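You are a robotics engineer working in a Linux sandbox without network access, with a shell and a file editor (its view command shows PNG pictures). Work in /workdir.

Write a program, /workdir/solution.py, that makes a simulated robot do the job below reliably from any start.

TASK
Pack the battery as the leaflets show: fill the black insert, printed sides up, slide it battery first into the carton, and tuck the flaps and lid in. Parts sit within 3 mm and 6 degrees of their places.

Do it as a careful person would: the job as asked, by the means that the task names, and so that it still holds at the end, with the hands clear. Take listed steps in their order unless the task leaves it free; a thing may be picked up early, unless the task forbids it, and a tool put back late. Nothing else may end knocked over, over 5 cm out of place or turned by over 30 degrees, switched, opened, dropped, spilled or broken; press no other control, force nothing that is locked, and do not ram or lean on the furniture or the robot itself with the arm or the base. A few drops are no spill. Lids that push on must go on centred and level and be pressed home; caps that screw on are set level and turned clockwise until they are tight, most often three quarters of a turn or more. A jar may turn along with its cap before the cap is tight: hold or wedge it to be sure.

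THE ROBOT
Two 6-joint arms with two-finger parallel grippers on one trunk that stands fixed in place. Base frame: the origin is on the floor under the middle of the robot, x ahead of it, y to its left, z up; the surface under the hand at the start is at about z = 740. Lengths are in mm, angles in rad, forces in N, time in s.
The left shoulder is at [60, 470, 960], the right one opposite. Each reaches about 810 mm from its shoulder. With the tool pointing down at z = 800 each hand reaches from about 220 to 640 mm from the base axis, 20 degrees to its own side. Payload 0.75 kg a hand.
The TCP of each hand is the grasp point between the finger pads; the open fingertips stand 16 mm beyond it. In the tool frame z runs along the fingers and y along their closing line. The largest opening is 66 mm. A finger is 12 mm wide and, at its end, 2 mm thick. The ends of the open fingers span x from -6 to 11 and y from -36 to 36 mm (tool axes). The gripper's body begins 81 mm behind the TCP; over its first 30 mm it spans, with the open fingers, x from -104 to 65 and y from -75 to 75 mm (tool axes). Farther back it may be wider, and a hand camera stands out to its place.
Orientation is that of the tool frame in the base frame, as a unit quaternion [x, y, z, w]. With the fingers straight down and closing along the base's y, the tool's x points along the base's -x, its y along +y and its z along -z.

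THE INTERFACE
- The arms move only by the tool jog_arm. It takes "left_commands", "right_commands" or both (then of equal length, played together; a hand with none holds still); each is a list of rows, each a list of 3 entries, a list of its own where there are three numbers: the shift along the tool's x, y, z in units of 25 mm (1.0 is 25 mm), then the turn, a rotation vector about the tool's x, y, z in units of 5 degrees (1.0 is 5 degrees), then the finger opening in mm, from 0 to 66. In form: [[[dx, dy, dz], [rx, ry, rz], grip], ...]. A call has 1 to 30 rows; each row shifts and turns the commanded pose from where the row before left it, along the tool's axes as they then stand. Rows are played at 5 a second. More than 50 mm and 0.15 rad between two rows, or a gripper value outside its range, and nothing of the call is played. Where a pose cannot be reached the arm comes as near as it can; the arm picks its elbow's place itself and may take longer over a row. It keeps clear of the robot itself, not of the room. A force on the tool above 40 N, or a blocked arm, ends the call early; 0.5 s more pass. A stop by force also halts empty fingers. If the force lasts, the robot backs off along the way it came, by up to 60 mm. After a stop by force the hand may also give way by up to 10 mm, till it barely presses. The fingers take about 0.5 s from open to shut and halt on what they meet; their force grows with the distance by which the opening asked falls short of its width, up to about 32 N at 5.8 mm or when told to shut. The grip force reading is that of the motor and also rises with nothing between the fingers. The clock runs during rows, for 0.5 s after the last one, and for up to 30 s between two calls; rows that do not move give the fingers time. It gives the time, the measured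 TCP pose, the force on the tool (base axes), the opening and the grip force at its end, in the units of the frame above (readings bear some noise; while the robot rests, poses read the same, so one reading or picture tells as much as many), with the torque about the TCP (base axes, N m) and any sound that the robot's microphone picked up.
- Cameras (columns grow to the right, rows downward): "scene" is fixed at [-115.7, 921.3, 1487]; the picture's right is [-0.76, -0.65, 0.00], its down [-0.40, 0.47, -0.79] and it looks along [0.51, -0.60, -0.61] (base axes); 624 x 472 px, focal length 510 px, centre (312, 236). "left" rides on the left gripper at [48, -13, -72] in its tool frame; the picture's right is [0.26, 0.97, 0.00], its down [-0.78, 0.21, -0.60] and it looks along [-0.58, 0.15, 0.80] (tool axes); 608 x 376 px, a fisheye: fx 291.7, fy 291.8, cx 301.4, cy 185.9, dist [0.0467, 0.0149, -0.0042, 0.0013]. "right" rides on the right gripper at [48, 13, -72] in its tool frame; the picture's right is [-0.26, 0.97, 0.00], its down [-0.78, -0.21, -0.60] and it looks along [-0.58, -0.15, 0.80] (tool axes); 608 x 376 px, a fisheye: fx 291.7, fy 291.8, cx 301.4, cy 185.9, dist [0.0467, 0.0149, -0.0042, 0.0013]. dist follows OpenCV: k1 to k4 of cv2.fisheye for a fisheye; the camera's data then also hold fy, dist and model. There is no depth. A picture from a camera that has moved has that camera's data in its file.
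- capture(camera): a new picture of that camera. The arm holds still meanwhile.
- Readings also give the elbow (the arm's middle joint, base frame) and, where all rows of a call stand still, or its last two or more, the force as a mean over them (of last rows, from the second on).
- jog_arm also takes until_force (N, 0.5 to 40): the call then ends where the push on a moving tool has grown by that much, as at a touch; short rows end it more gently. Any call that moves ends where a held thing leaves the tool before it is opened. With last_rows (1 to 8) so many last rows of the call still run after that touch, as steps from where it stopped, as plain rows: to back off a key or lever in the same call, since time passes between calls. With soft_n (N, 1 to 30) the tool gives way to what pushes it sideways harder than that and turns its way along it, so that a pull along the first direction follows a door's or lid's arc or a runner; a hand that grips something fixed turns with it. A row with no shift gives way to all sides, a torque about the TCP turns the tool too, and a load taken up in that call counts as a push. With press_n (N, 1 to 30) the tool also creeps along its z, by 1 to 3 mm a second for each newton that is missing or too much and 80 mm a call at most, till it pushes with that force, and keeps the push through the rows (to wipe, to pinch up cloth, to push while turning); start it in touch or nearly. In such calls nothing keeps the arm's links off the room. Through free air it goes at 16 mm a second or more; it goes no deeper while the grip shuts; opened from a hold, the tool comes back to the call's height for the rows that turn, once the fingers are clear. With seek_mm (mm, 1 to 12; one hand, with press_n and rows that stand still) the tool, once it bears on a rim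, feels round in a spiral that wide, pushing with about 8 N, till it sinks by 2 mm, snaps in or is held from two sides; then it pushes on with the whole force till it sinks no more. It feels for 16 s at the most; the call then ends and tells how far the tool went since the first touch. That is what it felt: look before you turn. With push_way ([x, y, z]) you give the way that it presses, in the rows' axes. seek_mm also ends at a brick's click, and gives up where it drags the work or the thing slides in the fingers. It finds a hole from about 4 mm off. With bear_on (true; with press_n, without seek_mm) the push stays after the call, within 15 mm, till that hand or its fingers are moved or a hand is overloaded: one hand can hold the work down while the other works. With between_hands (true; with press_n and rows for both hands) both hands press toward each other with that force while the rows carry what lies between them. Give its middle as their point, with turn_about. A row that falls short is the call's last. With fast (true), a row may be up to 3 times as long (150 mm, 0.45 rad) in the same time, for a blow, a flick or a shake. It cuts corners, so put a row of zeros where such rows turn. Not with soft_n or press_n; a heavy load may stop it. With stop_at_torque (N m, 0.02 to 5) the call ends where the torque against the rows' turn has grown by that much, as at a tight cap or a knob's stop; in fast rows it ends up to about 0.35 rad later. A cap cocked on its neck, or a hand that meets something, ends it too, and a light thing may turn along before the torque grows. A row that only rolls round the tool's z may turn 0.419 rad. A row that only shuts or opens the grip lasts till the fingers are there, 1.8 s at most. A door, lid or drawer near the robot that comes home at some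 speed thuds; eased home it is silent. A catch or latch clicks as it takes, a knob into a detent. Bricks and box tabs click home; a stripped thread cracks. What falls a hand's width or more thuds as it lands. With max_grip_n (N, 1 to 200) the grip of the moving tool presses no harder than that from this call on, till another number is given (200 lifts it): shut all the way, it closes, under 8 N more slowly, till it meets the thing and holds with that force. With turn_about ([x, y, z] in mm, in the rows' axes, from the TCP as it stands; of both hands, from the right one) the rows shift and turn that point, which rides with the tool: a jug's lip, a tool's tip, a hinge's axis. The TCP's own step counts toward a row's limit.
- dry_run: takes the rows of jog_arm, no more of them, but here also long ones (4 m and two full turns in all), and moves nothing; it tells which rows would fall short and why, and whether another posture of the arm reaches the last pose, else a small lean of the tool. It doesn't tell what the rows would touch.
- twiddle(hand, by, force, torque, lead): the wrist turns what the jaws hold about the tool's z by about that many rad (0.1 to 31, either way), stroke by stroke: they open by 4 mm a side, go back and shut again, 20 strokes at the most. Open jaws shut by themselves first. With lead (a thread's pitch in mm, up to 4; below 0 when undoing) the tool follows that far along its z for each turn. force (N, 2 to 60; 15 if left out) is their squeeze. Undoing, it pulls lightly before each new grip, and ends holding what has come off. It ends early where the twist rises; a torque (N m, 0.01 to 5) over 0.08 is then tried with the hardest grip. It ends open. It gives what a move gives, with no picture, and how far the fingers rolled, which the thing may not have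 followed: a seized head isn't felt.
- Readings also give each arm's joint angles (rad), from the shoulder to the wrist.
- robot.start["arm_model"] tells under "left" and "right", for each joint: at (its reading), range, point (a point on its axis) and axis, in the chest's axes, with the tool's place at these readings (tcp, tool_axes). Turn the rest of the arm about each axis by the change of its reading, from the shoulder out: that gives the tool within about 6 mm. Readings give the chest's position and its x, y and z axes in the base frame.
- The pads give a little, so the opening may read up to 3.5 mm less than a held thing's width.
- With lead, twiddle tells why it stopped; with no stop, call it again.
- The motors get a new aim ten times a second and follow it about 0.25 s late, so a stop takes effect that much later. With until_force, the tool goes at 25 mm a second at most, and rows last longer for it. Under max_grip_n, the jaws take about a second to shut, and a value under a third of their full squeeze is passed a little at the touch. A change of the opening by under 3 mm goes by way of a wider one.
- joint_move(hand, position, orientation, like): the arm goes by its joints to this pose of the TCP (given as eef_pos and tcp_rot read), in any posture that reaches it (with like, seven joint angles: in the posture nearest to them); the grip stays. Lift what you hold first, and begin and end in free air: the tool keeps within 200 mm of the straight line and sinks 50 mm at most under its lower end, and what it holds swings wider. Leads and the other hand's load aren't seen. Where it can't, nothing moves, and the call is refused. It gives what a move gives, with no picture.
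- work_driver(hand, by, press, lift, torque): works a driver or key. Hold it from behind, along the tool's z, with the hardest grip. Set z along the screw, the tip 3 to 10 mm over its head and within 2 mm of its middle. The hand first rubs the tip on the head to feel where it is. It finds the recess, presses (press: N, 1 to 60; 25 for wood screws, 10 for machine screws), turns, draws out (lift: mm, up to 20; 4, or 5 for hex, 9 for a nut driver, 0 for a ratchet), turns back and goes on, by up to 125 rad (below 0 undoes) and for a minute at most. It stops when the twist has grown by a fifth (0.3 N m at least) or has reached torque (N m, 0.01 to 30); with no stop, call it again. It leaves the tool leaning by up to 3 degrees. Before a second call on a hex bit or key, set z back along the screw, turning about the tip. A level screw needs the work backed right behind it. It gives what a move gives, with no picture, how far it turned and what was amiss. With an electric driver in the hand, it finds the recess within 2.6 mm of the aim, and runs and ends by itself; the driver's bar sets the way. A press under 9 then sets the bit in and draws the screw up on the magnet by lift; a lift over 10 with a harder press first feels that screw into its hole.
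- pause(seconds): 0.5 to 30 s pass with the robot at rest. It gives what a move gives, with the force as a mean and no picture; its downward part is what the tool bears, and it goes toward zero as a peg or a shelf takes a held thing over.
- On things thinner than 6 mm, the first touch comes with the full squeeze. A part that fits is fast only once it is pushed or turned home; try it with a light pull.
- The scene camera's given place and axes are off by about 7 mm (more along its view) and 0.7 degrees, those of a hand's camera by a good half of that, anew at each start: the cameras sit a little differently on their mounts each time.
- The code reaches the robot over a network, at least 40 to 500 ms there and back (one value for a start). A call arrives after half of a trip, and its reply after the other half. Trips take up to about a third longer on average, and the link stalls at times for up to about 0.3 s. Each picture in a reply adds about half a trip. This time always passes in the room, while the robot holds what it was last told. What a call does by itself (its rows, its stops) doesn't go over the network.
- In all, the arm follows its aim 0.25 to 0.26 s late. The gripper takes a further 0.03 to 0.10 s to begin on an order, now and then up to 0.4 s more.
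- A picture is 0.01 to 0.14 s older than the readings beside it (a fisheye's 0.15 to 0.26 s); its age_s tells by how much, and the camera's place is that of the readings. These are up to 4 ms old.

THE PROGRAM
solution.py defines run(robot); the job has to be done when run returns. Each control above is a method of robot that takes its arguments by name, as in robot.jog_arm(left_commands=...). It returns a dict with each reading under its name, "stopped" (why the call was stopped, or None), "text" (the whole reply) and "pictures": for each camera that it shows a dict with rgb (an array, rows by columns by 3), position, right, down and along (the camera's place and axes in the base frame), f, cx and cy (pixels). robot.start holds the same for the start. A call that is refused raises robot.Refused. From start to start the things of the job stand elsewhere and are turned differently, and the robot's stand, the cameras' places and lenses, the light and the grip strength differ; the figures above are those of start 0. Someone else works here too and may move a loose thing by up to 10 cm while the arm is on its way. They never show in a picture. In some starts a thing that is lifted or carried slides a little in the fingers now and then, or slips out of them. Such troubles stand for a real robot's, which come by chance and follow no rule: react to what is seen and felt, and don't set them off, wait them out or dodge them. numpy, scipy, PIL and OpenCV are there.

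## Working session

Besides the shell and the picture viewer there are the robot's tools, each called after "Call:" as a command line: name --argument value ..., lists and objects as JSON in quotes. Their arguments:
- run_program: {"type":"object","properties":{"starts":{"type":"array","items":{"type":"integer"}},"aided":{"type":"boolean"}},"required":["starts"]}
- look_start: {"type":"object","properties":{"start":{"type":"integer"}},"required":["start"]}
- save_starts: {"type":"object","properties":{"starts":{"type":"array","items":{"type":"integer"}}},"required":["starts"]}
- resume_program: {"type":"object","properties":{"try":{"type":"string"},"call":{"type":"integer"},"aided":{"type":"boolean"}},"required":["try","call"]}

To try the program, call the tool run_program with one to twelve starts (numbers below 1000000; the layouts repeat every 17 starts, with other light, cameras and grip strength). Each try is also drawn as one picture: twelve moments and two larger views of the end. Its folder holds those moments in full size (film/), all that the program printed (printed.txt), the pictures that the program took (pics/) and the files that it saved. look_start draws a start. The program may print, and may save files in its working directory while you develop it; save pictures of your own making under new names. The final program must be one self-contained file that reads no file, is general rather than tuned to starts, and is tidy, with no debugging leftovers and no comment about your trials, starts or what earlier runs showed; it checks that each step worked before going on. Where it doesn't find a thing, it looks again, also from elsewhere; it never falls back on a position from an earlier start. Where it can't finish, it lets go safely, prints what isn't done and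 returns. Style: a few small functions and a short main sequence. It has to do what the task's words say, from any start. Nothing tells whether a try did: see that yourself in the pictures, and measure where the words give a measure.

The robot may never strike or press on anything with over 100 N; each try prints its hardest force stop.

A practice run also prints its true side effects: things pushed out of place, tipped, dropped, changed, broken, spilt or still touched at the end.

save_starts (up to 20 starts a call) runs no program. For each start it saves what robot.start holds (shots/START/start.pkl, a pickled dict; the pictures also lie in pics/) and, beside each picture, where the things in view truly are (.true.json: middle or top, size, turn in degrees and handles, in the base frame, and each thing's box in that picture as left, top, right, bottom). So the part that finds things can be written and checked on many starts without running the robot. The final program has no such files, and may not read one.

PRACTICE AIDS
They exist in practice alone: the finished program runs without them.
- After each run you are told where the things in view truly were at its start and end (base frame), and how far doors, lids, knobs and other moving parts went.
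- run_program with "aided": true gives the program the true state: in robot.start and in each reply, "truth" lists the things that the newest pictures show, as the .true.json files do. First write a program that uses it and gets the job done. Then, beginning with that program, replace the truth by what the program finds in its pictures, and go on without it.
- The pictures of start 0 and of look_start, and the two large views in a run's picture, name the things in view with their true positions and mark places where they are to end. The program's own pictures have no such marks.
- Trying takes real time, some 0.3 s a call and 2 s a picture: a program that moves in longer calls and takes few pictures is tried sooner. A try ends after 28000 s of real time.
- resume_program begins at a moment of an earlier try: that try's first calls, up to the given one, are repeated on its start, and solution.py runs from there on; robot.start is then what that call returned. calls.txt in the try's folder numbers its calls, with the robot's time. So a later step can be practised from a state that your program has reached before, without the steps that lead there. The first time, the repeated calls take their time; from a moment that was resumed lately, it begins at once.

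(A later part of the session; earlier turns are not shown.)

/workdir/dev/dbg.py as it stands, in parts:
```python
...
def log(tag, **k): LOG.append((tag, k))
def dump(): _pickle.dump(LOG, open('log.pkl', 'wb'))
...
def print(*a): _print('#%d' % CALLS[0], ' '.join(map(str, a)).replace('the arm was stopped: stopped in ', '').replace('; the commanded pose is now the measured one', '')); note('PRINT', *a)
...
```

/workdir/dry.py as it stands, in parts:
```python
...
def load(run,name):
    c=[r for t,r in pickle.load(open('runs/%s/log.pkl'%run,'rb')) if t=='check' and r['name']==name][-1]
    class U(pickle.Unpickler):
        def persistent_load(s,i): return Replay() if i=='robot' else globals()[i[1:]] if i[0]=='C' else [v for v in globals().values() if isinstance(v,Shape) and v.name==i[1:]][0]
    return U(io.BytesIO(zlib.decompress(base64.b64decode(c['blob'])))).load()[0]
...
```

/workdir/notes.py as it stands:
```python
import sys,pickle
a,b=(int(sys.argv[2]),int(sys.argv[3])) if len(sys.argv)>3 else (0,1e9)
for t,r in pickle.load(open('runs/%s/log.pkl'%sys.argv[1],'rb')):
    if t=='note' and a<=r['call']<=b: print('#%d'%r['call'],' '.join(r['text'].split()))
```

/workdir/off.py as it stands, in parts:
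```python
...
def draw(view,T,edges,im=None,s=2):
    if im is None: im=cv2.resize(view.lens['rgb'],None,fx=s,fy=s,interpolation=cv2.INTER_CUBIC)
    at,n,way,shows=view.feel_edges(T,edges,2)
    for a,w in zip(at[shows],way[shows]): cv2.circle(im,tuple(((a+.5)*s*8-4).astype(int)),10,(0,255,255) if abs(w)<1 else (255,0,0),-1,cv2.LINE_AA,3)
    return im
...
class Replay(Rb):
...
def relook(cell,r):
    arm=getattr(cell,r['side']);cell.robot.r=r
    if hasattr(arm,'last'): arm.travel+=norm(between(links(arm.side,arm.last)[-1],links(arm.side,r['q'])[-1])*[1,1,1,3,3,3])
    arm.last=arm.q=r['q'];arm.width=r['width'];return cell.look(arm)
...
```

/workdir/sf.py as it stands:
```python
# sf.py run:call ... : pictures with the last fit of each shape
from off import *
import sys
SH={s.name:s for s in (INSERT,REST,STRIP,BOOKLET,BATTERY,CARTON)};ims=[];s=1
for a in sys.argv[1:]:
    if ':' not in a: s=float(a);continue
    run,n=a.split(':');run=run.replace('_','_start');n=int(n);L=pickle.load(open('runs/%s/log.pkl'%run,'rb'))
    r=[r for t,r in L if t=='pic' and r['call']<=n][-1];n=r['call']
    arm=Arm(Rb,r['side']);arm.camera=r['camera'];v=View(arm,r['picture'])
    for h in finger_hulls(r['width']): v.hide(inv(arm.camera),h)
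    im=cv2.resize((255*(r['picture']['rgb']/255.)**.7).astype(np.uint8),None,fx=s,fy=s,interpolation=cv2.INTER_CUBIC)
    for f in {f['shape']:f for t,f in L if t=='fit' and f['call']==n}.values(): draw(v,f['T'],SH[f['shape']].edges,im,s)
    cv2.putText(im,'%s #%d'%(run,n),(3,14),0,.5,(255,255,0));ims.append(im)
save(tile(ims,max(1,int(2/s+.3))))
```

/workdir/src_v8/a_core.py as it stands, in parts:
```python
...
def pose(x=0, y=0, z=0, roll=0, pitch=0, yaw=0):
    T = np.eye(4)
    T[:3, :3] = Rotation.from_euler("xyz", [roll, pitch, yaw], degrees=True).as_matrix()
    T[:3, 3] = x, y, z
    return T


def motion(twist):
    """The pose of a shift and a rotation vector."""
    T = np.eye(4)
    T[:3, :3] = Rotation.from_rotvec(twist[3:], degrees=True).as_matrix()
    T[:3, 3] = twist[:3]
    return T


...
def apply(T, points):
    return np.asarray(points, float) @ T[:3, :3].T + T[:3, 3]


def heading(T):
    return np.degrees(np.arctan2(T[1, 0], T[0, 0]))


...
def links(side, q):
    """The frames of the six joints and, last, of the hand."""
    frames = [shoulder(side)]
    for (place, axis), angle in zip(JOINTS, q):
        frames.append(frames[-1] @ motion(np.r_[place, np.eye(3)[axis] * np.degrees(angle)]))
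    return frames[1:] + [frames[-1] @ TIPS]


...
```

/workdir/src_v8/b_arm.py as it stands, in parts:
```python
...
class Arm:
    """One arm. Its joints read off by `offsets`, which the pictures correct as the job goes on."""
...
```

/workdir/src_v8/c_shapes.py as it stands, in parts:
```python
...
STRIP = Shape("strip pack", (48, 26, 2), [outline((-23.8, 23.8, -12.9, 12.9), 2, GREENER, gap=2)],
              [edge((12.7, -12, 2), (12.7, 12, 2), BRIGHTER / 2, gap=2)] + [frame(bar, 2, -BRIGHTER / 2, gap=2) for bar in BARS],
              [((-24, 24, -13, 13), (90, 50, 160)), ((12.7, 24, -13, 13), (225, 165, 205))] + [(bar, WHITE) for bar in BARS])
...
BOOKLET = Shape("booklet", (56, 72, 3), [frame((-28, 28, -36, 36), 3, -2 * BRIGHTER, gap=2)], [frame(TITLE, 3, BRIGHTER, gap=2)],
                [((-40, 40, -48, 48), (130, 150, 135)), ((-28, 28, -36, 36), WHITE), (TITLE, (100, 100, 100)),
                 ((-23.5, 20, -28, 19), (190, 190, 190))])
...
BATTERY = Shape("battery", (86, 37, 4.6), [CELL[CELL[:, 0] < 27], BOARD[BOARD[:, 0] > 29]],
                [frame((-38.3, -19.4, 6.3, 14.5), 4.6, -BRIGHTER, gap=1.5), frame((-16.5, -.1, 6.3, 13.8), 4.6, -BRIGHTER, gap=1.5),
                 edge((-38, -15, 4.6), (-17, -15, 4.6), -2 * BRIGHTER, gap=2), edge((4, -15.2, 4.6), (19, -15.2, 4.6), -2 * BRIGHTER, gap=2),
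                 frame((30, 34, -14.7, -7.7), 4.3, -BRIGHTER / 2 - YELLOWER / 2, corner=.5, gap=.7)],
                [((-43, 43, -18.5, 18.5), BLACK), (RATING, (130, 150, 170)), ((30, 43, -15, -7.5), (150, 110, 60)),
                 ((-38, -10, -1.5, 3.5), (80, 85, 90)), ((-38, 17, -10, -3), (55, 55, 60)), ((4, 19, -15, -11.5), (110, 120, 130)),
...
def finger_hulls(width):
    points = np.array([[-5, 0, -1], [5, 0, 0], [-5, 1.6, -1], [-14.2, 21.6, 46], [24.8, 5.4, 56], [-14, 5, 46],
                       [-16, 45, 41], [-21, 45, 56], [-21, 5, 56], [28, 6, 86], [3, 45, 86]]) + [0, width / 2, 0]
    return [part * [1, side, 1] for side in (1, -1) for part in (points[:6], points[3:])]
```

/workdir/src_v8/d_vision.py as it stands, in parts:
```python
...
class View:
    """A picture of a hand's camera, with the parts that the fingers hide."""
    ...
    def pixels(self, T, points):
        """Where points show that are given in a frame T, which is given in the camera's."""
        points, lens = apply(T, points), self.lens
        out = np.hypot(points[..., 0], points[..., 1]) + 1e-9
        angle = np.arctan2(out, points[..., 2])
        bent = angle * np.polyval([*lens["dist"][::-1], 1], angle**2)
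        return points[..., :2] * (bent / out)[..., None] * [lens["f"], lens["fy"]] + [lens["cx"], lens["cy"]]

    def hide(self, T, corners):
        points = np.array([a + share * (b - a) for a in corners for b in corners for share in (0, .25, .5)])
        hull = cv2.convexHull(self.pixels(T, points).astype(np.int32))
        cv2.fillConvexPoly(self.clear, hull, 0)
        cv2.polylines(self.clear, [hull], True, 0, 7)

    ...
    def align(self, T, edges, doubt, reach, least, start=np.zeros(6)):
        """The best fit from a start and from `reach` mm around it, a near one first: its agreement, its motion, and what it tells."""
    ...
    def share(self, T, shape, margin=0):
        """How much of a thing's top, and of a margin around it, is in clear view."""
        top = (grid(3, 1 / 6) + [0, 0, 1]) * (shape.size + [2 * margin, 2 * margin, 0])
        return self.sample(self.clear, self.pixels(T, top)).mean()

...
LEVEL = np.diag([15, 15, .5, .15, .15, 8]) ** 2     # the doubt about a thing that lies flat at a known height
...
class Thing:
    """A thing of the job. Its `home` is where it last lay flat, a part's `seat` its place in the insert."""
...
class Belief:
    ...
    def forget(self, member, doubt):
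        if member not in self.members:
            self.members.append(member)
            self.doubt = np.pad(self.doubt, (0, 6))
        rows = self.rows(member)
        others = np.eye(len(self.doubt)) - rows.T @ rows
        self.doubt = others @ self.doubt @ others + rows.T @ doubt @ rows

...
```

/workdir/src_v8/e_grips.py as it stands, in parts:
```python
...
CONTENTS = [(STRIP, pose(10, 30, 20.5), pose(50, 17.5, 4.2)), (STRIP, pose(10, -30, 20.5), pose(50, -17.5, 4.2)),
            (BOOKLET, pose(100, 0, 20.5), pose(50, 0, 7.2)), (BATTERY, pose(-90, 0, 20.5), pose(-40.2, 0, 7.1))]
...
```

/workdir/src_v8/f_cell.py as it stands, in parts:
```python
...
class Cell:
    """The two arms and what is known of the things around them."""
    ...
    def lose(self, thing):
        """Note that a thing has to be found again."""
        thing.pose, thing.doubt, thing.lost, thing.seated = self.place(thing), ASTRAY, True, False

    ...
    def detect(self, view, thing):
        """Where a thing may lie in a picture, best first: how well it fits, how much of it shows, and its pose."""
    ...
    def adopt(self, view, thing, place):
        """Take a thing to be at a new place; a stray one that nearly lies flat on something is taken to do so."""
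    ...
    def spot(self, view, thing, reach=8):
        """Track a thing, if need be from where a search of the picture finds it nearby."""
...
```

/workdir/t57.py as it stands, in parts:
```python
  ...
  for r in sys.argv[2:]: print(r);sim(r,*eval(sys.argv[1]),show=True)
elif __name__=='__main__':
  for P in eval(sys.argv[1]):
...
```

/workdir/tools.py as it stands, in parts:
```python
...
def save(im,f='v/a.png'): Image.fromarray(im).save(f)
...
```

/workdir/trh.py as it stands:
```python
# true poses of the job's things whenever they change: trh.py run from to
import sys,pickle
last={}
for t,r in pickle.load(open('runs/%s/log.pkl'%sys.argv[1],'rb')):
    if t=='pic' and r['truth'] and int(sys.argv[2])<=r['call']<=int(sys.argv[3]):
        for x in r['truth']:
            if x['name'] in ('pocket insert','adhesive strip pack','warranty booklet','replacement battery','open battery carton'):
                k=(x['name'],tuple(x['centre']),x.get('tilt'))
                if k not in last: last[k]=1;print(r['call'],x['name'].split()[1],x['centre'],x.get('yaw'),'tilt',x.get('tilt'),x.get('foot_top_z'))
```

View /workdir/v/a.png

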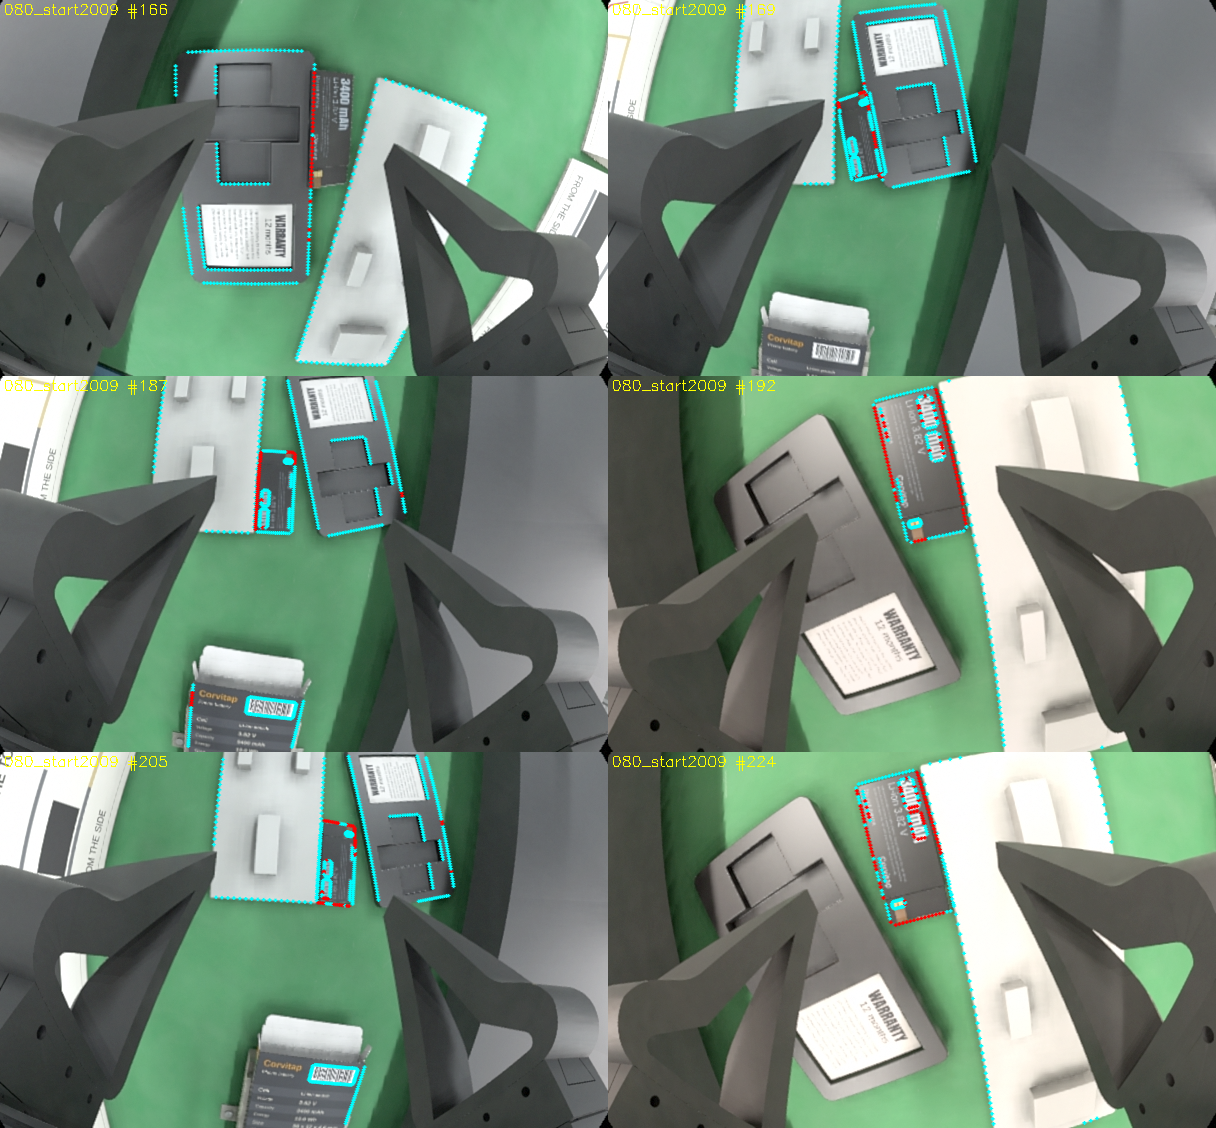

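```bash
cd /workdir && grep -n "GRASP\|'hold\|\"hold" dev/dbg.py | cut -c1-260; cat > t60.py <<'E'
# grip depth against slips
import glob,pickle,re,numpy as np
rows=[]
for d in sorted(glob.glob('runs/0[5-9]*/log.pkl')):
    run=d.split('/')[1];L=pickle.load(open(d,'rb'))
    N=[(r['call'],' '.join(r['text'].split())) for t,r in L if t=='note']
    drop=any('DROP' in t.upper() for c,t in N)
    for i,(c,t) in enumerate(N):
        if t.startswith('GRASP'):
            nums=[np.array(x.split(),float) for x in re.findall(r'\[([^\]]*)\]',t)]
            if len(nums)<3: continue
            after=[]
            for c2,t2 in N[i+1:]:
                if t2.startswith('GRASP'): break
                after.append(t2)
            holds=[re.findall(r'\[([^\]]*)\]',x)[0].split() for x in after if x.startswith('hold') and '[' in x]
            bad=[x for x in after if 'left the tool' in x or 'is not held' in x or 'turned in the fingers' in x]
            rows.append((run,c,t.split()[1],t.split()[2],nums[2][2]-nums[1][2],nums[1][4],bool(bad),drop,[round(float(h[4]),1) for h in holds][:3]))
for s in ('strip','booklet','battery','insert'):
    R=[r for r in rows if r[3]==s and not r[7]];e=np.array([r[4] for r in R])
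    print(s,len(R),'excess pct',np.percentile(e,[5,50,90,97,100]).round(1))
    for r in R:
        if r[6] or r[4]>1.6: print('   ',r[0],r[1],r[2],'excess %.1f'%r[4],'pitch',r[5],'SLIP' if r[6] else '',r[8])
E
python3 t60.py
```

```text
95:        note('hold', arm.load.shape.name, 'w %.1f' % arm.width, '%.2f %d/%d' % f[1:], f[0], 'hand', eul(inv(arm.hold)))
100:    note('GRASP', arm.side, thing.shape.name, 'level' if thing.doubt is LEVEL else 'astray', eul(thing.pose), 'grip', eul(thing.grips_tried[-1]), 'got', eul(inv(arm.hold))[:3]); return arm
strip 67 excess pct [-1.8 -0.   0.7  1.2  1.3]
    077_start1036 103 left excess 1.3 pitch 10.0 SLIP [-2.2]
booklet 40 excess pct [-1.6  0.   3.5  6.6  7.2]
    056_start41 350 right excess 0.5 pitch -10.0 SLIP [0.1]
    067_start42 364 left excess 7.2 pitch 27.0 SLIP [-0.7]
    067_start42 401 left excess 6.6 pitch 20.0 SLIP [-0.8]
    067_start42 458 left excess 6.3 pitch 27.0 SLIP [-0.3]
    067_start42 496 left excess 3.8 pitch 27.0 SLIP [-0.5]
    077_start1024 103 left excess 1.6 pitch 10.0  [-0.4, 0.2, 0.1]
    077_start1036 184 left excess 3.5 pitch 0.0  [-0.6, -0.1, 0.0]
battery 40 excess pct [-1.5 -0.3  1.2  2.   2.4]
    069_start42 390 left excess 0.3 pitch 0.0 SLIP []
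    077_start1028 169 left excess -2.1 pitch 10.0 SLIP [-0.5, -0.0]
    077_start1028 190 left excess 0.5 pitch 10.0 SLIP [-0.0]
    077_start1028 230 left excess 2.4 pitch 10.0 SLIP []
    080_start2009 157 left excess 2.1 pitch 10.0 SLIP [-10.6]
insert 76 excess pct [-1.3  0.5  2.   2.5  2.8]
    077_start1013 179 left excess 2.2 pitch 5.0  [0.1, -0.1, 0.1]
    077_start1061 199 left excess 1.9 pitch 5.0  [-0.4, 0.1, -0.1]
    077_start1083 191 left excess 1.9 pitch 5.0  [-0.3, 0.1, 0.1]
    078_start1008 191 left excess 1.7 pitch 5.0  [0.3, -0.0, -0.1]
    078_start1041 164 left excess 2.6 pitch 5.0  [-0.1, 0.1, 0.0]
    078_start1078 223 left excess 1.6 pitch 5.0  [0.2, -0.0, -0.1]
    078_start64 192 left excess 2.0 pitch 5.0  [0.1, -0.0, -0.1]
    079_start1036 163 left excess 2.2 pitch 5.0  [0.0, -0.0, 0.1]
    079_start1053 183 left excess 2.5 pitch 5.0  [-0.2, -0.0, 0.0]
    079_start67 157 left excess 2.8 pitch 5.0  [-0.1, -0.0, -0.1]
    080_start2000 252 left excess -1.7 pitch 5.0 SLIP [-0.3]
    080_start2004 218 left excess 1.7 pitch 5.0  [0.1, 0.0, 0.1]
    080_start2006 186 left excess 1.8 pitch 5.0  [-0.1, -0.1, -0.0]
    080_start2007 186 left excess 1.8 pitch 5.0  [0.2, -0.0, -0.1]
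    080_start2008 219 left excess 2.1 pitch 5.0  [-0.0, -0.1, -0.0]
    080_start2009 320 right excess 2.7 pitch 20.0  [-0.1, 0.1]
    080_start2012 201 left excess 1.6 pitch 5.0  [-0.0, 0.0, 0.0]
    080_start2015 242 left excess 1.7 pitch 5.0  [0.2, 0.0, -0.1]
```

```bash
cd /workdir && sed -n 1,75p dev/dbg.py | cut -c1-220; sed -n 150,160p runs/080_start2009/calls.txt | cut -c1-250
```

```text
# ================= development hooks
import pickle as _pickle, time as _time
np.set_printoptions(precision=2, suppress=True, linewidth=200)
LOG = []
def log(tag, **k): LOG.append((tag, k))
def dump(): _pickle.dump(LOG, open('log.pkl', 'wb'))
_follow = Arm.follow
def _f(self, path, *a, **k):
    q0 = self.q; trim = self.trim.copy()
    try: _follow(self, path, *a, **k)
    finally: log('follow', side=self.side, q0=q0, path=np.array(path)[-3:], n=len(path), aim=self.aim, q=self.q, trim=trim, free=(a[0] if a else k.get('free', True)), load=self.load is not None, call=CALLS[0])
Arm.follow = _f
CALLS = [0]; TRUTH = {}; LAST = {}
class Spy:
    def __init__(s, robot):
        s.r = robot; s.start = robot.start; s.Refused = robot.Refused; s.take(robot.start)
    def take(s, r):
        seen = {}
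        for t in r.get('truth') or []: seen.setdefault(t['name'], []).append(t)
        TRUTH.update(seen); LAST['r'] = r
    def __getattr__(s, name):
        def call(**k):
            CALLS[0] += 1
            r = getattr(s.r, name)(**k); s.take(r)
            if name != 'capture':
                extra = [l for l in r['text'].split('\n') if 'reach' in l or not any(l.startswith(w) for w in ('time', 'left', 'right', 'chest', 'stop'))]
                if extra or r['stopped']: note(name, (r['stopped'] or '')[:75], extra)
                log('call', name=name, call=CALLS[0], text=r['text'])
            return r
        return call
def snap(arm, tag=''):
    r = arm.robot.capture(camera=arm.side)
    log('pic', what=tag, side=arm.side, picture=r['pictures'][arm.side], q=arm.q, width=arm.width, truth=r.get('truth'), call=CALLS[0], offsets=arm.offsets)


import base64 as _b64, zlib as _zl, io as _io
RESUME = None
class _P(_pickle.Pickler):
    def persistent_id(s, o):
        if isinstance(o, Spy): return 'robot'
        if isinstance(o, Shape): return 'S' + o.name
        for n in ('LEVEL', 'ASTRAY', 'TIPPED'):
            if o is globals()[n]: return 'C' + n
        if isinstance(o, type) and o.__name__ in ('Cell', 'Arm', 'Thing', 'Belief', 'Job'): return 'C' + o.__name__
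def checkpoint(tag, *state):
    f = _io.BytesIO(); _P(f).dump(state); log('check', name=tag, call=CALLS[0], blob=_b64.b64encode(_zl.compress(f.getvalue())).decode()); print('checkpoint', tag, CALLS[0])
def restore(robot):
    class U(_pickle.Unpickler):
        def persistent_load(s, i):
            return robot if i == 'robot' else globals()[i[1:]] if i[0] == 'C' else [v for v in globals().values() if isinstance(v, Shape) and v.name == i[1:]][0]
    CALLS[0] = RESUME[0]
    return U(_io.BytesIO(_zl.decompress(_b64.b64decode(RESUME[1])))).load()
def guarded(f):
    def run(robot):
        try: f(Spy(robot))
        finally: dump()
    return run
_look = Cell.look
def _l(self, arm, *a, **k):
    v = _look(self, arm, *a, **k)
    log('pic', what=TAG[0], side=arm.side, picture=v.lens, q=arm.q, width=arm.width, truth=LAST['r'].get('truth'), call=CALLS[0], offsets=arm.offsets, camera=arm.camera, hand=arm.pose)
    return v
Cell.look = _l; TAG = ['']
def angles():
    T = LAST['r'].get('truth') or []
    f = lambda n: ' '.join('%.0f' % t['now'] for t in sorted([t for t in T if t['name'] == n], key=lambda t: t['pivot'][0]))
    return 'flaps %s lid %s tongue %s' % (f('dust flap'), f('carton lid'), f('tuck tongue'))

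NAMES = {'insert': 'pocket insert', 'parts rest': 'parts rest', 'strip pack': 'adhesive strip pack', 'booklet': 'warranty booklet', 'battery': 'replacement battery', 'carton': 'open battery carton'}
NOTES = []
def note(*a):
    s = ' '.join(str(v) for v in a); log('note', text=s, call=CALLS[0])
    if VERBOSE: print('#%d' % CALLS[0], s)
150 269.4 s jog_arm
151 271.6 s jog_arm
152 272.9 s jog_arm
153 273.7 s jog_arm
154 276.0 s jog_arm
155 277.5 s jog_arm
156 278.9 s jog_arm
157 281.5 s jog_arm
158 283.2 s jog_arm
159 283.2 s capture
160 285.8 s jog_arm
```

```bash
cd /workdir && cat > t61.py <<'E'
# the last millimetres of each grasp: z over the wanted one after each move, after shutting; by thing
from off import *
import re,sys
out={}
for d in sorted(glob.glob('runs/0[7-9]*/log.pkl')):
    run=d.split('/')[1];L=pickle.load(open(d,'rb'))
    F=[r for t,r in L if t=='follow'];N=[(r['call'],' '.join(r['text'].split())) for t,r in L if t=='note']
    for c,t in N:
        if t.startswith('GRASP'):
            nums=[np.array(x.split(),float) for x in re.findall(r'\[([^\]]*)\]',t)]
            fs=[f for f in F if c-3<=f['call']<c and not f['free']]
            z=[(links(f['side'],f['q'])[-1]-links(f['side'],f['path'][-1])[-1])[2,3] for f in fs]
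            out.setdefault(t.split()[2],[]).append((run,c,t.split()[1],np.round(z,1),round(nums[2][2]-nums[1][2],1),nums[0][:3].round(),nums[1][4]))
for s in ('battery','strip','insert'):
    print(s,len(out[s]),'moves',np.bincount([len(r[3]) for r in out[s]]),'last z pct',np.percentile([r[3][-1] for r in out[s]],[5,50,90,97,100]).round(1))
    for r in out[s]:
        if r[4]>(1.1 if s!='insert' else 2.4): print('  ',*r)
E
python3 t61.py
```

```text
battery 49 moves [ 0 42  3  4] last z pct [-2.1 -0.5  0.6  1.1  3.4]
   071_start66 255 left [-0.4] 1.7 [525. 179. 760.] 10.0
   077_start1028 230 left [4.3 4.3 3.4] 2.4 [426. 107. 746.] 10.0
   078_start1083 142 left [1.3 1.3 0.8] 1.2 [523. 227. 761.] 10.0
   080_start2003 168 left [0.6] 1.2 [464. 207. 761.] 10.0
   080_start2009 157 left [1.6 0.9 1.2] 2.1 [390.  46. 761.] 10.0
strip 96 moves [ 0 67 14 15] last z pct [-1.8 -0.5  0.6  1.   4.4]
   070_start61 140 left [0.2] 1.4 [532. 164. 746.] 20.0
   070_start63 102 left [1.3 0.8 0.6] 1.8 [465. 126. 745.] 10.0
   070_start66 129 left [2.8 2.6 1.2] 2.5 [466.  52. 744.] 27.0
   070_start66 156 left [3.4 1.7 1. ] 1.4 [466.  52. 745.] 10.0
   070_start67 120 left [2.8 1.8 1.3] 1.5 [376.  -0. 754.] 10.0
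   071_start61 178 left [4.  4.5 4.4] 3.8 [539. 160. 756.] 20.0
   071_start66 81 left [ 3.7 -0. ] 2.0 [559.  74. 760.] 20.0
   071_start66 136 left [1.8 2.2 0.5] 1.4 [462.  48. 740.] 10.0
   077_start1036 103 left [1.5 1.7 1. ] 1.3 [479. 188. 761.] 10.0
   077_start1036 152 left [1.  0.9 0.8] 1.2 [456. 191. 745.] 10.0
   078_start1053 78 left [0.3] 1.2 [537. 197. 764.] 10.0
   080_start2015 108 right [ 1.3 -1. ] 1.2 [456. -23. 761.] 10.0
insert 121 moves [ 0 62  8 51] last z pct [-1.5  0.4  1.6  2.4  2.8]
   070_start63 294 left [2.  2.  1.9] 2.6 [366. 142. 740.] 5.0
   071_start62 255 left [3.3 2.  2.5] 2.5 [408.  12. 739.] 10.0
   078_start1041 164 left [2.1 2.5 2.5] 2.6 [337. 212. 740.] 5.0
   079_start1053 183 left [2.5 2.4 2.5] 2.5 [279. 134. 740.] 5.0
   079_start67 157 left [2.5 2.8 2.4] 2.8 [280. 134. 740.] 5.0
   080_start2009 320 right [2.4 2.3 2.8] 2.7 [266. -22. 740.] 20.0
```

```bash
cd /workdir && python3 notes.py 080_start2015 8 70 | grep -v "parts rest True\|carton True" | cut -c1-170 | head -40; python3 trh.py 080_start2015 0 75 | grep insert
```

```text
#14 track l insert True 0.95 201/208 [-0. 0. -0.44 0.16 -0.01 -0. ]
#14 track l insert True 0.95 201/208 [-0.02 0.06 0.02 0.16 -0.05 0.02]
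#15 track l insert True 0.95 201/209 [-0.11 0.01 0.05 0.14 -0.06 -0.01]
#17 track l insert True 0.88 139/150 [ 0.79 0.48 -0.46 -0.01 0.03 -0.04]
#18 track l insert True 0.84 136/150 [-0.13 0.19 0.11 -0.01 -0.01 -0.06]
#18 track l strip pack True 1.00 146/146 [0. 0. 0.3 0.03 0. 0.01]
#18 track l strip pack True 1.00 146/146 [ 0. -0.01 0.29 0.03 0. -0. ]
#19 track l insert True 0.82 134/150 [-0.14 -0.02 -0.04 0.01 0.01 -0.11]
#19 track l strip pack True 1.00 146/146 [-0.01 -0. 0.17 0.01 0. 0.01]
#19 track l strip pack True 1.00 146/146 [ 0. 0.03 0.17 0.01 0. -0.01]
#20 track l insert True 0.84 135/150 [-0.12 -0.09 -0.06 -0. 0.02 -0.09]
#20 track l booklet True 1.00 164/164 [ 0. -0. 0.41 0.02 -0.03 0. ]
#20 track l booklet True 1.00 164/164 [-0.07 0.01 0.3 0.01 -0.02 0. ]
#21 track l insert True 0.82 134/150 [-0.08 -0.1 -0.04 -0. 0.01 -0.03]
#21 track l battery True 1.00 208/208 [-0. -0. 0.09 0.02 -0.03 -0. ]
#21 track l battery True 1.00 208/208 [ 0.03 0.01 0.08 0.02 -0.03 0. ]
#25 track l insert True 0.98 175/177 [ 0.12 1.34 2.18 0.48 0.18 -0.06]
#27 track l insert False 0.18 24/151 [-1.37 2.64 1.13 0.07 -0.06 -4.37]
#30 fingers (66,) w 66.0 [ 0.04 -1.44 2.94] F 0.1
#30 PRINT Trying again: the insert is not where it was
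#62 PRINT Trying again: the insert was not found
#69 track l insert True 0.81 179/207 [ 0.58 0.37 0.29 -0. -0.08 -0.62]
#69 track l insert True 0.81 180/207 [ 0.01 0.02 0.1 0.02 -0.06 0.01]
#69 ADOPT insert True [ 221.95 -31.77 740.74 -1.05 -2.95 -100.6 ] -> [ 222.22 -32.44 740.07 0.01 -0.01 -101.24] level
3 insert [248.0, -57.0, 747.0] -103.0 tilt 0 [740.0, 754.0]
27 insert [219.0, -36.0, 747.0] -101.0 tilt 0 [740.0, 754.0]
```

```bash
cd /workdir && python3 sf.py 080_2015:25 080_2015:27 080_2015:31 080_2015:69; python3 - <<'E'
from off import *
L=pickle.load(open('runs/080_start2015/log.pkl','rb'))
for t,r in L:
    if t=='pic' and 22<=r['call']<=75: print(r['call'],r['side'],r['hand'][:3,3].round(),end='; ')
E
```

```text
25 left [247. -65. 819.]; 27 left [247. -66. 773.]; 31 left [246. -62. 855.]; 35 left [259. -61. 941.]; 37 left [321. -39. 939.]; 39 left [460.   0. 940.]; 41 left [402. 100. 942.]; 43 left [340. 200. 941.]; 45 left [498. 219. 941.]; 47 left [441.  40. 941.]; 49 left [439. -59. 943.]; 52 left [320. 400. 940.]; 54 left [400. 420. 940.]; 56 left [478. 480. 938.]; 59 left [ 258. -102.  941.]; 61 left [480. -40. 937.]; 63 left [281. -22. 942.]; 65 left [259. -21. 942.]; 67 left [259. -59. 940.]; 69 left [321. -40. 940.]; 73 left [229. -48. 819.]; 75 left [229. -46. 774.]; 
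```

View /workdir/v/a.png

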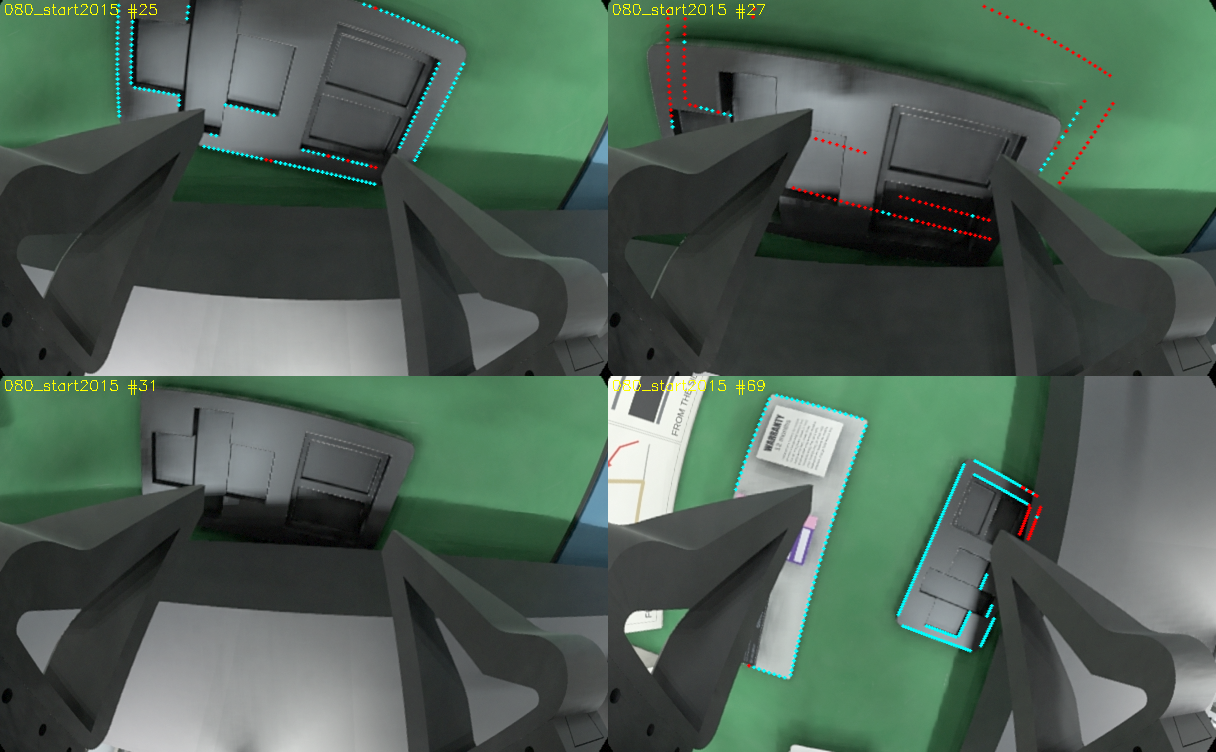

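```bash
cd /workdir && cat off.py | cut -c1-200; sed -n 75,140p dev/dbg.py | cut -c1-230; cat dev/z2.py | cut -c1-200; ls runs | sed 's/_start.*//' | uniq -c | awk '$2>=55{printf "%s:%s ",$2,$1}'
```

```text
# offline helpers
from tools import pickle,save,tile,zoom,plot
import glob
for f in('a_core','b_arm','c_shapes','d_vision'): exec(open('src/%s.py'%f).read())
np.set_printoptions(precision=2,suppress=True,linewidth=200)
class Rb: start=pickle.load(open('/workdir/shots/0/start.pkl','rb'))
def pics(run): return [r for t,r in pickle.load(open('runs/%s/log.pkl'%run,'rb')) if t=='pic']
def mount(arm,view):
    T=inv(arm.camera);tw,known,met,shown=view.align(T,finger_edges(arm.width),arm.camera_doubt,min(24,2+8*arm.camera_doubt[0,0]**.5))
    if met>.5*shown: arm.camera=inv(T@motion(tw));arm.camera_doubt=inv(inv(arm.camera_doubt)+known)
    return tw,met,shown
def mkview(arm,r,cal=False):
    if hasattr(arm,'last'): arm.travel+=norm(between(links(arm.side,arm.last)[-1],links(arm.side,r['q'])[-1])*[1,1,1,3,3,3])
    arm.last=arm.q=r['q'];arm.width=r['width'];v=View(arm,r['picture'])
    if cal: v.cal=mount(arm,v)
    for h in finger_hulls(arm.width): v.hide(inv(arm.camera),h)
    return v
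NAMES={'insert':'pocket insert','parts rest':'parts rest','strip pack':'adhesive strip pack','booklet':'warranty booklet','battery':'replacement battery','carton':'open battery carton'}
def truths(P):
    T={}
    for r in P:
        for t in r['truth'] or []:
            if 'yaw' in t and not any(norm(u[:2,3]-t['centre'][:2])<3 for u in T.get(t['name'],[])): T.setdefault(t['name'],[]).append(pose(*t['centre'][:2],740 if t['name']=='parts rest' else t['foot
    return T
def draw(view,T,edges,im=None,s=2):
    if im is None: im=cv2.resize(view.lens['rgb'],None,fx=s,fy=s,interpolation=cv2.INTER_CUBIC)
    at,n,way,shows=view.feel_edges(T,edges,2)
    for a,w in zip(at[shows],way[shows]): cv2.circle(im,tuple(((a+.5)*s*8-4).astype(int)),10,(0,255,255) if abs(w)<1 else (255,0,0),-1,cv2.LINE_AA,3)
    return im
for f in sorted(glob.glob('src/[e-z]_*.py')): exec(open(f).read())
class Replay(Rb):
    def capture(s,camera): return {'pictures':{camera:s.r['picture']}}
def relook(cell,r):
    arm=getattr(cell,r['side']);cell.robot.r=r
    if hasattr(arm,'last'): arm.travel+=norm(between(links(arm.side,arm.last)[-1],links(arm.side,r['q'])[-1])*[1,1,1,3,3,3])
    arm.last=arm.q=r['q'];arm.width=r['width'];return cell.look(arm)
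Replay.joint_move=lambda s,**k: Rb.start
    if VERBOSE: print('#%d' % CALLS[0], s)
VERBOSE = False
def eul(T): return np.r_[T[:3, 3], Rotation.from_matrix(T[:3, :3]).as_euler('xyz', degrees=True)]
_align = View.align
def _a(self, T, edges, *a):
    r = _align(self, T, edges, *a); LAST['T'] = T @ motion(r[1])
    *_, way, shows = self.feel_edges(LAST['T'], edges, 2); LAST['fit'] = (r[1], r[0], (shows & (abs(way) < 1.3)).sum(), shows.sum()); return r
View.align = _a
_track = Cell.track
def _t(self, view, thing, *a, **k):
    ok = _track(self, view, thing, *a, **k); f = LAST['fit']
    if f[3] > 20: note('track', view.arm.side[0], thing.shape.name, ok, '%.2f %d/%d' % f[1:], f[0])
    log('fit', call=CALLS[0], shape=thing.shape.name, T=LAST['T'], ok=ok)
    return ok
Cell.track = _t
_hold = Cell.check_hold
def _h(self, arm, *a):
    try: return _hold(self, arm, *a)
    finally:
        f = LAST['fit']; log('fit', call=CALLS[0], shape=arm.load.shape.name, T=LAST['T'], ok=True)
        note('hold', arm.load.shape.name, 'w %.1f' % arm.width, '%.2f %d/%d' % f[1:], f[0], 'hand', eul(inv(arm.hold)))
Cell.check_hold = _h
_grasp = Cell.grasp
def _gr(self, thing, *a):
    TAG[0] = thing.shape.name[:3]; arm = _grasp(self, thing, *a)
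    note('GRASP', arm.side, thing.shape.name, 'level' if thing.doubt is LEVEL else 'astray', eul(thing.pose), 'grip', eul(thing.grips_tried[-1]), 'got', eul(inv(arm.hold))[:3]); return arm
Cell.grasp = _gr
_adopt = Cell.adopt
def _ad(self, view, thing, place):
    r = _adopt(self, view, thing, place)
    if thing.lost: note('ADOPT', thing.shape.name, r, eul(place), '->', eul(thing.pose), 'level' if thing.doubt is LEVEL else 'astray')
    return r
Cell.adopt = _ad
_letgo = Cell.let_go
def _lg(self):
    _letgo(self); N['trouble'] = N.get('trouble', 0) + 1; checkpoint_quiet('trouble%d' % N['trouble'], self)
Cell.let_go = _lg; N = {}
_fill = fill
def fill(cell, part): checkpoint_quiet('fill%d' % cell.parts.index(part), cell); _fill(cell, part)
_start = bring_to_mouth
def bring_to_mouth(cell): checkpoint_quiet('start_insert', cell); return _start(cell)
_tail = take_tail
def take_tail(cell): checkpoint_quiet('take_tail', cell); return _tail(cell)
_settle = Arm.settle
def _s(self, target, *a, **k):
    n = CALLS[0]; _settle(self, target, *a, **k); note('settle', CALLS[0] - n, (self.pose - target)[:3, 3], between(target, self.pose)[3:])
Arm.settle = _s
_fingers = Arm.fingers
def _g(self, *a, **k):
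    p = self.pose; _fingers(self, *a, **k); note('fingers', a, 'w %.1f' % self.width, (self.pose - p)[:3, 3], 'F', LAST['r'].get(self.side + '_grasp_force'))
Arm.fingers = _g
_persist = persist
def persist(cell, step, tries):
    TAG[0] = step.__name__[:5]; checkpoint_quiet(step.__name__, cell)
    return _persist(cell, step, tries)
def checkpoint_quiet(tag, *state):
    f = _io.BytesIO(); _P(f).dump(state); log('check', name=tag, call=CALLS[0], blob=_b64.b64encode(_zl.compress(f.getvalue())).decode())
_misfit = lies_in_pocket
def lies_in_pocket(cell, view, part):
    r = _misfit(cell, view, part); note('misfit', part.shape.name, r, LAST['fit'][0], '%.2f %d/%d' % LAST['fit'][1:]); log('fit', call=CALLS[0], shape=part.shape.name, T=LAST['T'], ok=r); return r
_band = white_band
def white_band(cell):
    r = _band(cell); note('band', r); return r
_slide = slide_in
def slide_in(cell, arm, depth):
    n = CALLS[0]; r = _slide(cell, arm, depth); note('slide', depth, CALLS[0] - n, eul(inv(entry(cell.carton, depth, 2.4)) @ arm.pose @ arm.hold)); return r
# deliberate drops, to practise recovery
RNG = [None]; ARMED = [None]; DONE = set(); CHANCE = .6
_travel = Cell.travel
def _tr(self, arm, target, *a):
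    if arm.load is not None:
        key = (id(arm.load), self.parts[-1].seated)
        if key not in DONE:
            DONE.add(key)
            if RNG[0].random() < CHANCE: ARMED[0] = arm
    try: _travel(self, arm, target, *a)
    finally: ARMED[0] = None
Cell.travel = _tr
_follow2 = Arm.follow
def _f2(self, path, *a, **k):
    if ARMED[0] is not self: return _follow2(self, path, *a, **k)
    ARMED[0] = None; n = max(1, int(len(path) * RNG[0].uniform(.1, .95)))
    _follow2(self, path[:n], *a, **k)
    grip = self.grip; self.grip = min(66, self.width + 6); self.send([self.aim] * 3); self.grip = grip; self.send([self.aim] * 4)
    raise Trouble('DROP %s at %s' % (self.load.shape.name, self.pose[:3, 3].round()))
Arm.follow = _f2
_persist2 = persist
def persist(cell, step, tries): return _persist2(cell, step, tries + 8 * (step is load_carton))
_run = run
def run(robot):
    RNG[0] = np.random.default_rng(int(abs(np.sum(robot.start['left_eef_pos'])) * 1000 + abs(robot.start['left_wrist_force'][0]) * 10))
    _run(robot)
run = guarded(run)
055:1 056:1 057:1 058:1 059:1 060:1 061:1 062:8 063:10 064:1 065:1 066:1 067:1 068:1 069:1 070:8 071:4 077:7 078:6 079:6 080:10 
```

```bash
cd /workdir && cat > t62.py <<'E'
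# collect pictures of stray parts with the truth
from off import *
C=[];seen={}
for d in sorted(glob.glob('runs/0[4-9]*/log.pkl')):
    run=d.split('/')[1]
    try: L=pickle.load(open(d,'rb'))
    except Exception: continue
    T={}
    for t,r in L:
        if t!='pic' or not r.get('truth') or 'hand' not in r: continue
        for x in r['truth']:
            if x['name'] in ('pocket insert','parts rest','open battery carton'): T[x['name']]=x
        if len(T)<3 or r['width']<60 or r['hand'][2,3]<900 or r['side']!='left' or T['pocket insert'].get('tilt',0)>1 or T['pocket insert']['centre'][2]>749: continue
        P={k:pose(*x['centre'][:2],770.5 if 'carton' in k else 740,yaw=x['yaw']) for k,x in T.items()}
        for x in r['truth']:
            sh={'replacement battery':BATTERY,'warranty booklet':BOOKLET,'adhesive strip pack':STRIP}.get(x['name'])
            if not sh or 'yaw' not in x or x.get('tilt',0)>60: continue
            c=np.array(x['centre'],float)
            if any(s is sh and (norm(apply(P['parts rest']@a,[0,0,0])-c)<5 or norm(apply(P['pocket insert']@b,[0,0,0])-c)<4.5) for s,a,b in CONTENTS): continue
            key=(run.split('_')[1],x['name'],tuple(x['centre']))
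            arm=Arm(Rb,'left');arm.camera=r['camera'];v=View(arm,r['picture'])
            for h in finger_hulls(r['width']): v.hide(inv(arm.camera),h)
            if v.share(inv(r['hand']@r['camera'])@pose(*c[:2],c[2]-2,yaw=x['yaw']),sh)<.85: continue
            seen[key]=seen.get(key,0)+1
            if seen[key]<=3: C.append(dict(run=run,r={k:r[k] for k in('picture','q','width','offsets','camera','call','side')},P=P,shape=sh.name,x=x))
pickle.dump(C,open('/tmp/strays.pkl','wb'));print(len(C),len(seen),{s:sum(c['shape']==s for c in C) for s in('battery','booklet','strip pack')})
E
cat > t63.py <<'E'
# bench: detect + adopt on the stray pictures
from off import *
import sys,multiprocessing as mp
C=pickle.load(open('/tmp/strays.pkl','rb'));SH={s.name:s for s in(STRIP,BOOKLET,BATTERY)}
def setup(c):
    cell=Cell(Replay());r=c['r'];arm=cell.left;arm.offsets=r['offsets'].copy();arm.camera=r['camera'];arm.camera_doubt=np.eye(6)*1e-4
    cell.belief.forget(arm,np.eye(6)*.006**2)
    for th,k in((cell.insert,'pocket insert'),(cell.rest,'parts rest'),(cell.carton,'open battery carton')):
        th.pose=c['P'][k];cell.belief.forget(th,np.diag([.4,.4,.1,.1,.1,.4])**2)
    view=relook(cell,r)
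    for th in(cell.carton,cell.insert,cell.rest):
        if view.share(inv(view.pose)@th.pose,th.shape)>.25: cell.spot(view,th,10)
    x=c['x'];part=Thing(SH[c['shape']],pose(x['centre'][0]+25,x['centre'][1]-20,748,yaw=-90),pose());cell.parts=[part];cell.lose(part)
    return cell,view,part
def one(c):
    cell,view,part=setup(c);x=c['x'];mid=lambda P:apply(P,[0,0,part.shape.size[2]/2])
    F=cell.detect(view,part);near=[f for f in F if norm((mid(f[2])-x['centre'])[:2])<16 and abs((heading(f[2])-x['yaw']+180)%360-180)<25]
    wrong=max([f[0] for f in F if not any(f is n for n in near)],default=0)
    if not near: return 0,wrong,0,np.zeros(3),0,False
    ok=cell.adopt(view,part,near[0][2])
    return near[0][0],wrong,ok,mid(part.pose)-x['centre'],np.degrees(np.arccos(min(1,part.pose[2,2]))),part.doubt is LEVEL
if __name__=='__main__':
    R=mp.Pool(2).map(one,C);pickle.dump(R,open('/tmp/strays_%s.pkl'%sys.argv[1],'wb'))
    for s in SH:
        I=[i for i,c in enumerate(C) if c['shape']==s];G=[i for i in I if R[i][0]>.8 and R[i][2]]
        flat=[i for i in G if C[i]['x']['tilt']<1];til=[i for i in G if C[i]['x']['tilt']>=4]
        print(s,len(I),'found',len(G),'| flat',len(flat),'as level',sum(R[i][5] for i in flat),'| tilted',len(til),'as level',sum(R[i][5] for i in til),'| err>4:',sum(norm(R[i][3])>4 for i in G),'median %.1f'%np.median([norm(R[i][3]) for i in G]))
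    if len(sys.argv)>2:
      for i,(c,r) in enumerate(zip(C,R)):
        if r[0]>.73 and (norm(r[3])>4 or abs(r[4]-c['x']['tilt'])>4): print(i,c['run'].replace('start',''),c['r']['call'],c['shape'][:4],'z',c['x']['centre'][2],'tilt',c['x']['tilt'],'| fit %.2f'%r[0],int(r[2]),r[3].round(0),'%.0f'%r[4],'L' if r[5] else '')
E
time python3 t62.py && time python3 t63.py old v
```

```text
69 46 {'battery': 15, 'booklet': 18, 'strip pack': 36}
strip pack 36 found 27 | flat 5 as level 3 | tilted 22 as level 2 | err>4: 4 median 1.9
booklet 18 found 12 | flat 5 as level 3 | tilted 7 as level 0 | err>4: 0 median 1.2
battery 15 found 10 | flat 4 as level 2 | tilted 6 as level 0 | err>4: 3 median 2.3
15 049_40 130 stri z 753.0 tilt 11 | fit 0.96 1 [0. 0. 0.] 5 
24 059_35 60 stri z 747.0 tilt 0 | fit 0.96 1 [1. 1. 6.] 6 
25 062_43 81 stri z 751.0 tilt 20 | fit 1.00 1 [ 0.  1. -1.] 15 
31 062_45 169 stri z 747.0 tilt 8 | fit 1.00 1 [-0. -0. -3.] 1 
32 062_45 189 stri z 747.0 tilt 8 | fit 1.00 1 [-0. -0. -3.] 1 
33 062_45 209 stri z 747.0 tilt 8 | fit 1.00 1 [ 0. -0. -3.] 1 
34 062_45 229 stri z 747.0 tilt 8 | fit 1.00 1 [ 0. -0. -3.] 2 
35 062_45 249 stri z 747.0 tilt 8 | fit 1.00 1 [ 0. -0. -3.] 1 
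36 062_45 269 stri z 747.0 tilt 7 | fit 1.00 1 [-0. -0. -3.] 1 
37 062_45 289 stri z 747.0 tilt 7 | fit 1.00 1 [-0. -1. -3.] 1 
38 062_45 309 stri z 747.0 tilt 7 | fit 1.00 1 [-0. -1. -2.] 0 L
39 062_45 349 stri z 747.0 tilt 7 | fit 1.00 1 [-1.  0. -2.] 0 L
40 062_49 277 batt z 746.0 tilt 8 | fit 0.79 1 [-1.  1.  8.] 9 
41 062_49 279 batt z 746.0 tilt 8 | fit 0.81 1 [-1. -0. 14.] 15 
42 062_49 281 batt z 746.0 tilt 8 | fit 0.78 1 [-1.  2.  6.] 6 
47 070_61 95 stri z 747.0 tilt 0 | fit 1.00 1 [ 4. -3.  7.] 7 
53 070_67 74 stri z 755.0 tilt 0 | fit 1.00 1 [ 8. -1. -0.] 0 L
56 071_61 119 stri z 754.0 tilt 35 | fit 0.83 1 [  1.  -1. -10.] 13 
60 071_66 282 batt z 742.0 tilt 0 | fit 0.88 1 [0. 1. 7.] 5 
66 080_2009 183 batt z 742.0 tilt 0 | fit 0.78 1 [1. 0. 9.] 13 
68 080_2009 187 batt z 742.0 tilt 0 | fit 0.82 1 [0. 1. 9.] 6 
real	0m14.093s
user	0m8.186s
sys	0m2.121s

real	0m55.822s
user	1m45.880s
sys	0m0.926s
```

```bash
cd /workdir && cat > t64.py <<'E'
from off import *
L=pickle.load(open('runs/080_start2009/log.pkl','rb'));ims=[]
for n in (187,192,224):
    r=[r for t,r in L if t=='pic' and r['call']==n][0]
    f=[f for t,f in L if t=='fit' and f['call']==n and f['shape']=='parts rest'][-1]
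    arm=Arm(Rb,r['side']);arm.camera=r['camera'];v=View(arm,r['picture'])
    for h in finger_hulls(r['width']): v.hide(inv(arm.camera),h)
    T=f['T']@inv(pose(418,-42,740,yaw=-81))@pose(329,46,740,yaw=-81)
    fit,tw,_=v.align(T,BATTERY.edges,LEVEL,4,45);print(n,fit,tw)
    T=T@motion(tw);s=4;im=draw(v,T,BATTERY.edges,cv2.resize((255*(r['picture']['rgb']/255.)**.7).astype(np.uint8),None,fx=s,fy=s,interpolation=cv2.INTER_CUBIC),s)
    c=(v.pixels(T,np.zeros((1,3)))[0]*s).astype(int);im=np.pad(im,((400,400),(400,400),(0,0)));ims.append(im[c[1]+50:c[1]+750,c[0]+180:c[0]+620])
save(np.hstack(ims))
E
python3 t64.py
```

```text
187 0.6928104575163399 [ 0.77 -1.61  0.18 -0.01  0.    0.02]
192 0.5096153846153846 [ 0.77 -1.71  0.22 -0.01  0.   -0.22]
224 0.5032679738562091 [ 0.86 -1.43  0.34 -0.    0.   -0.18]
```

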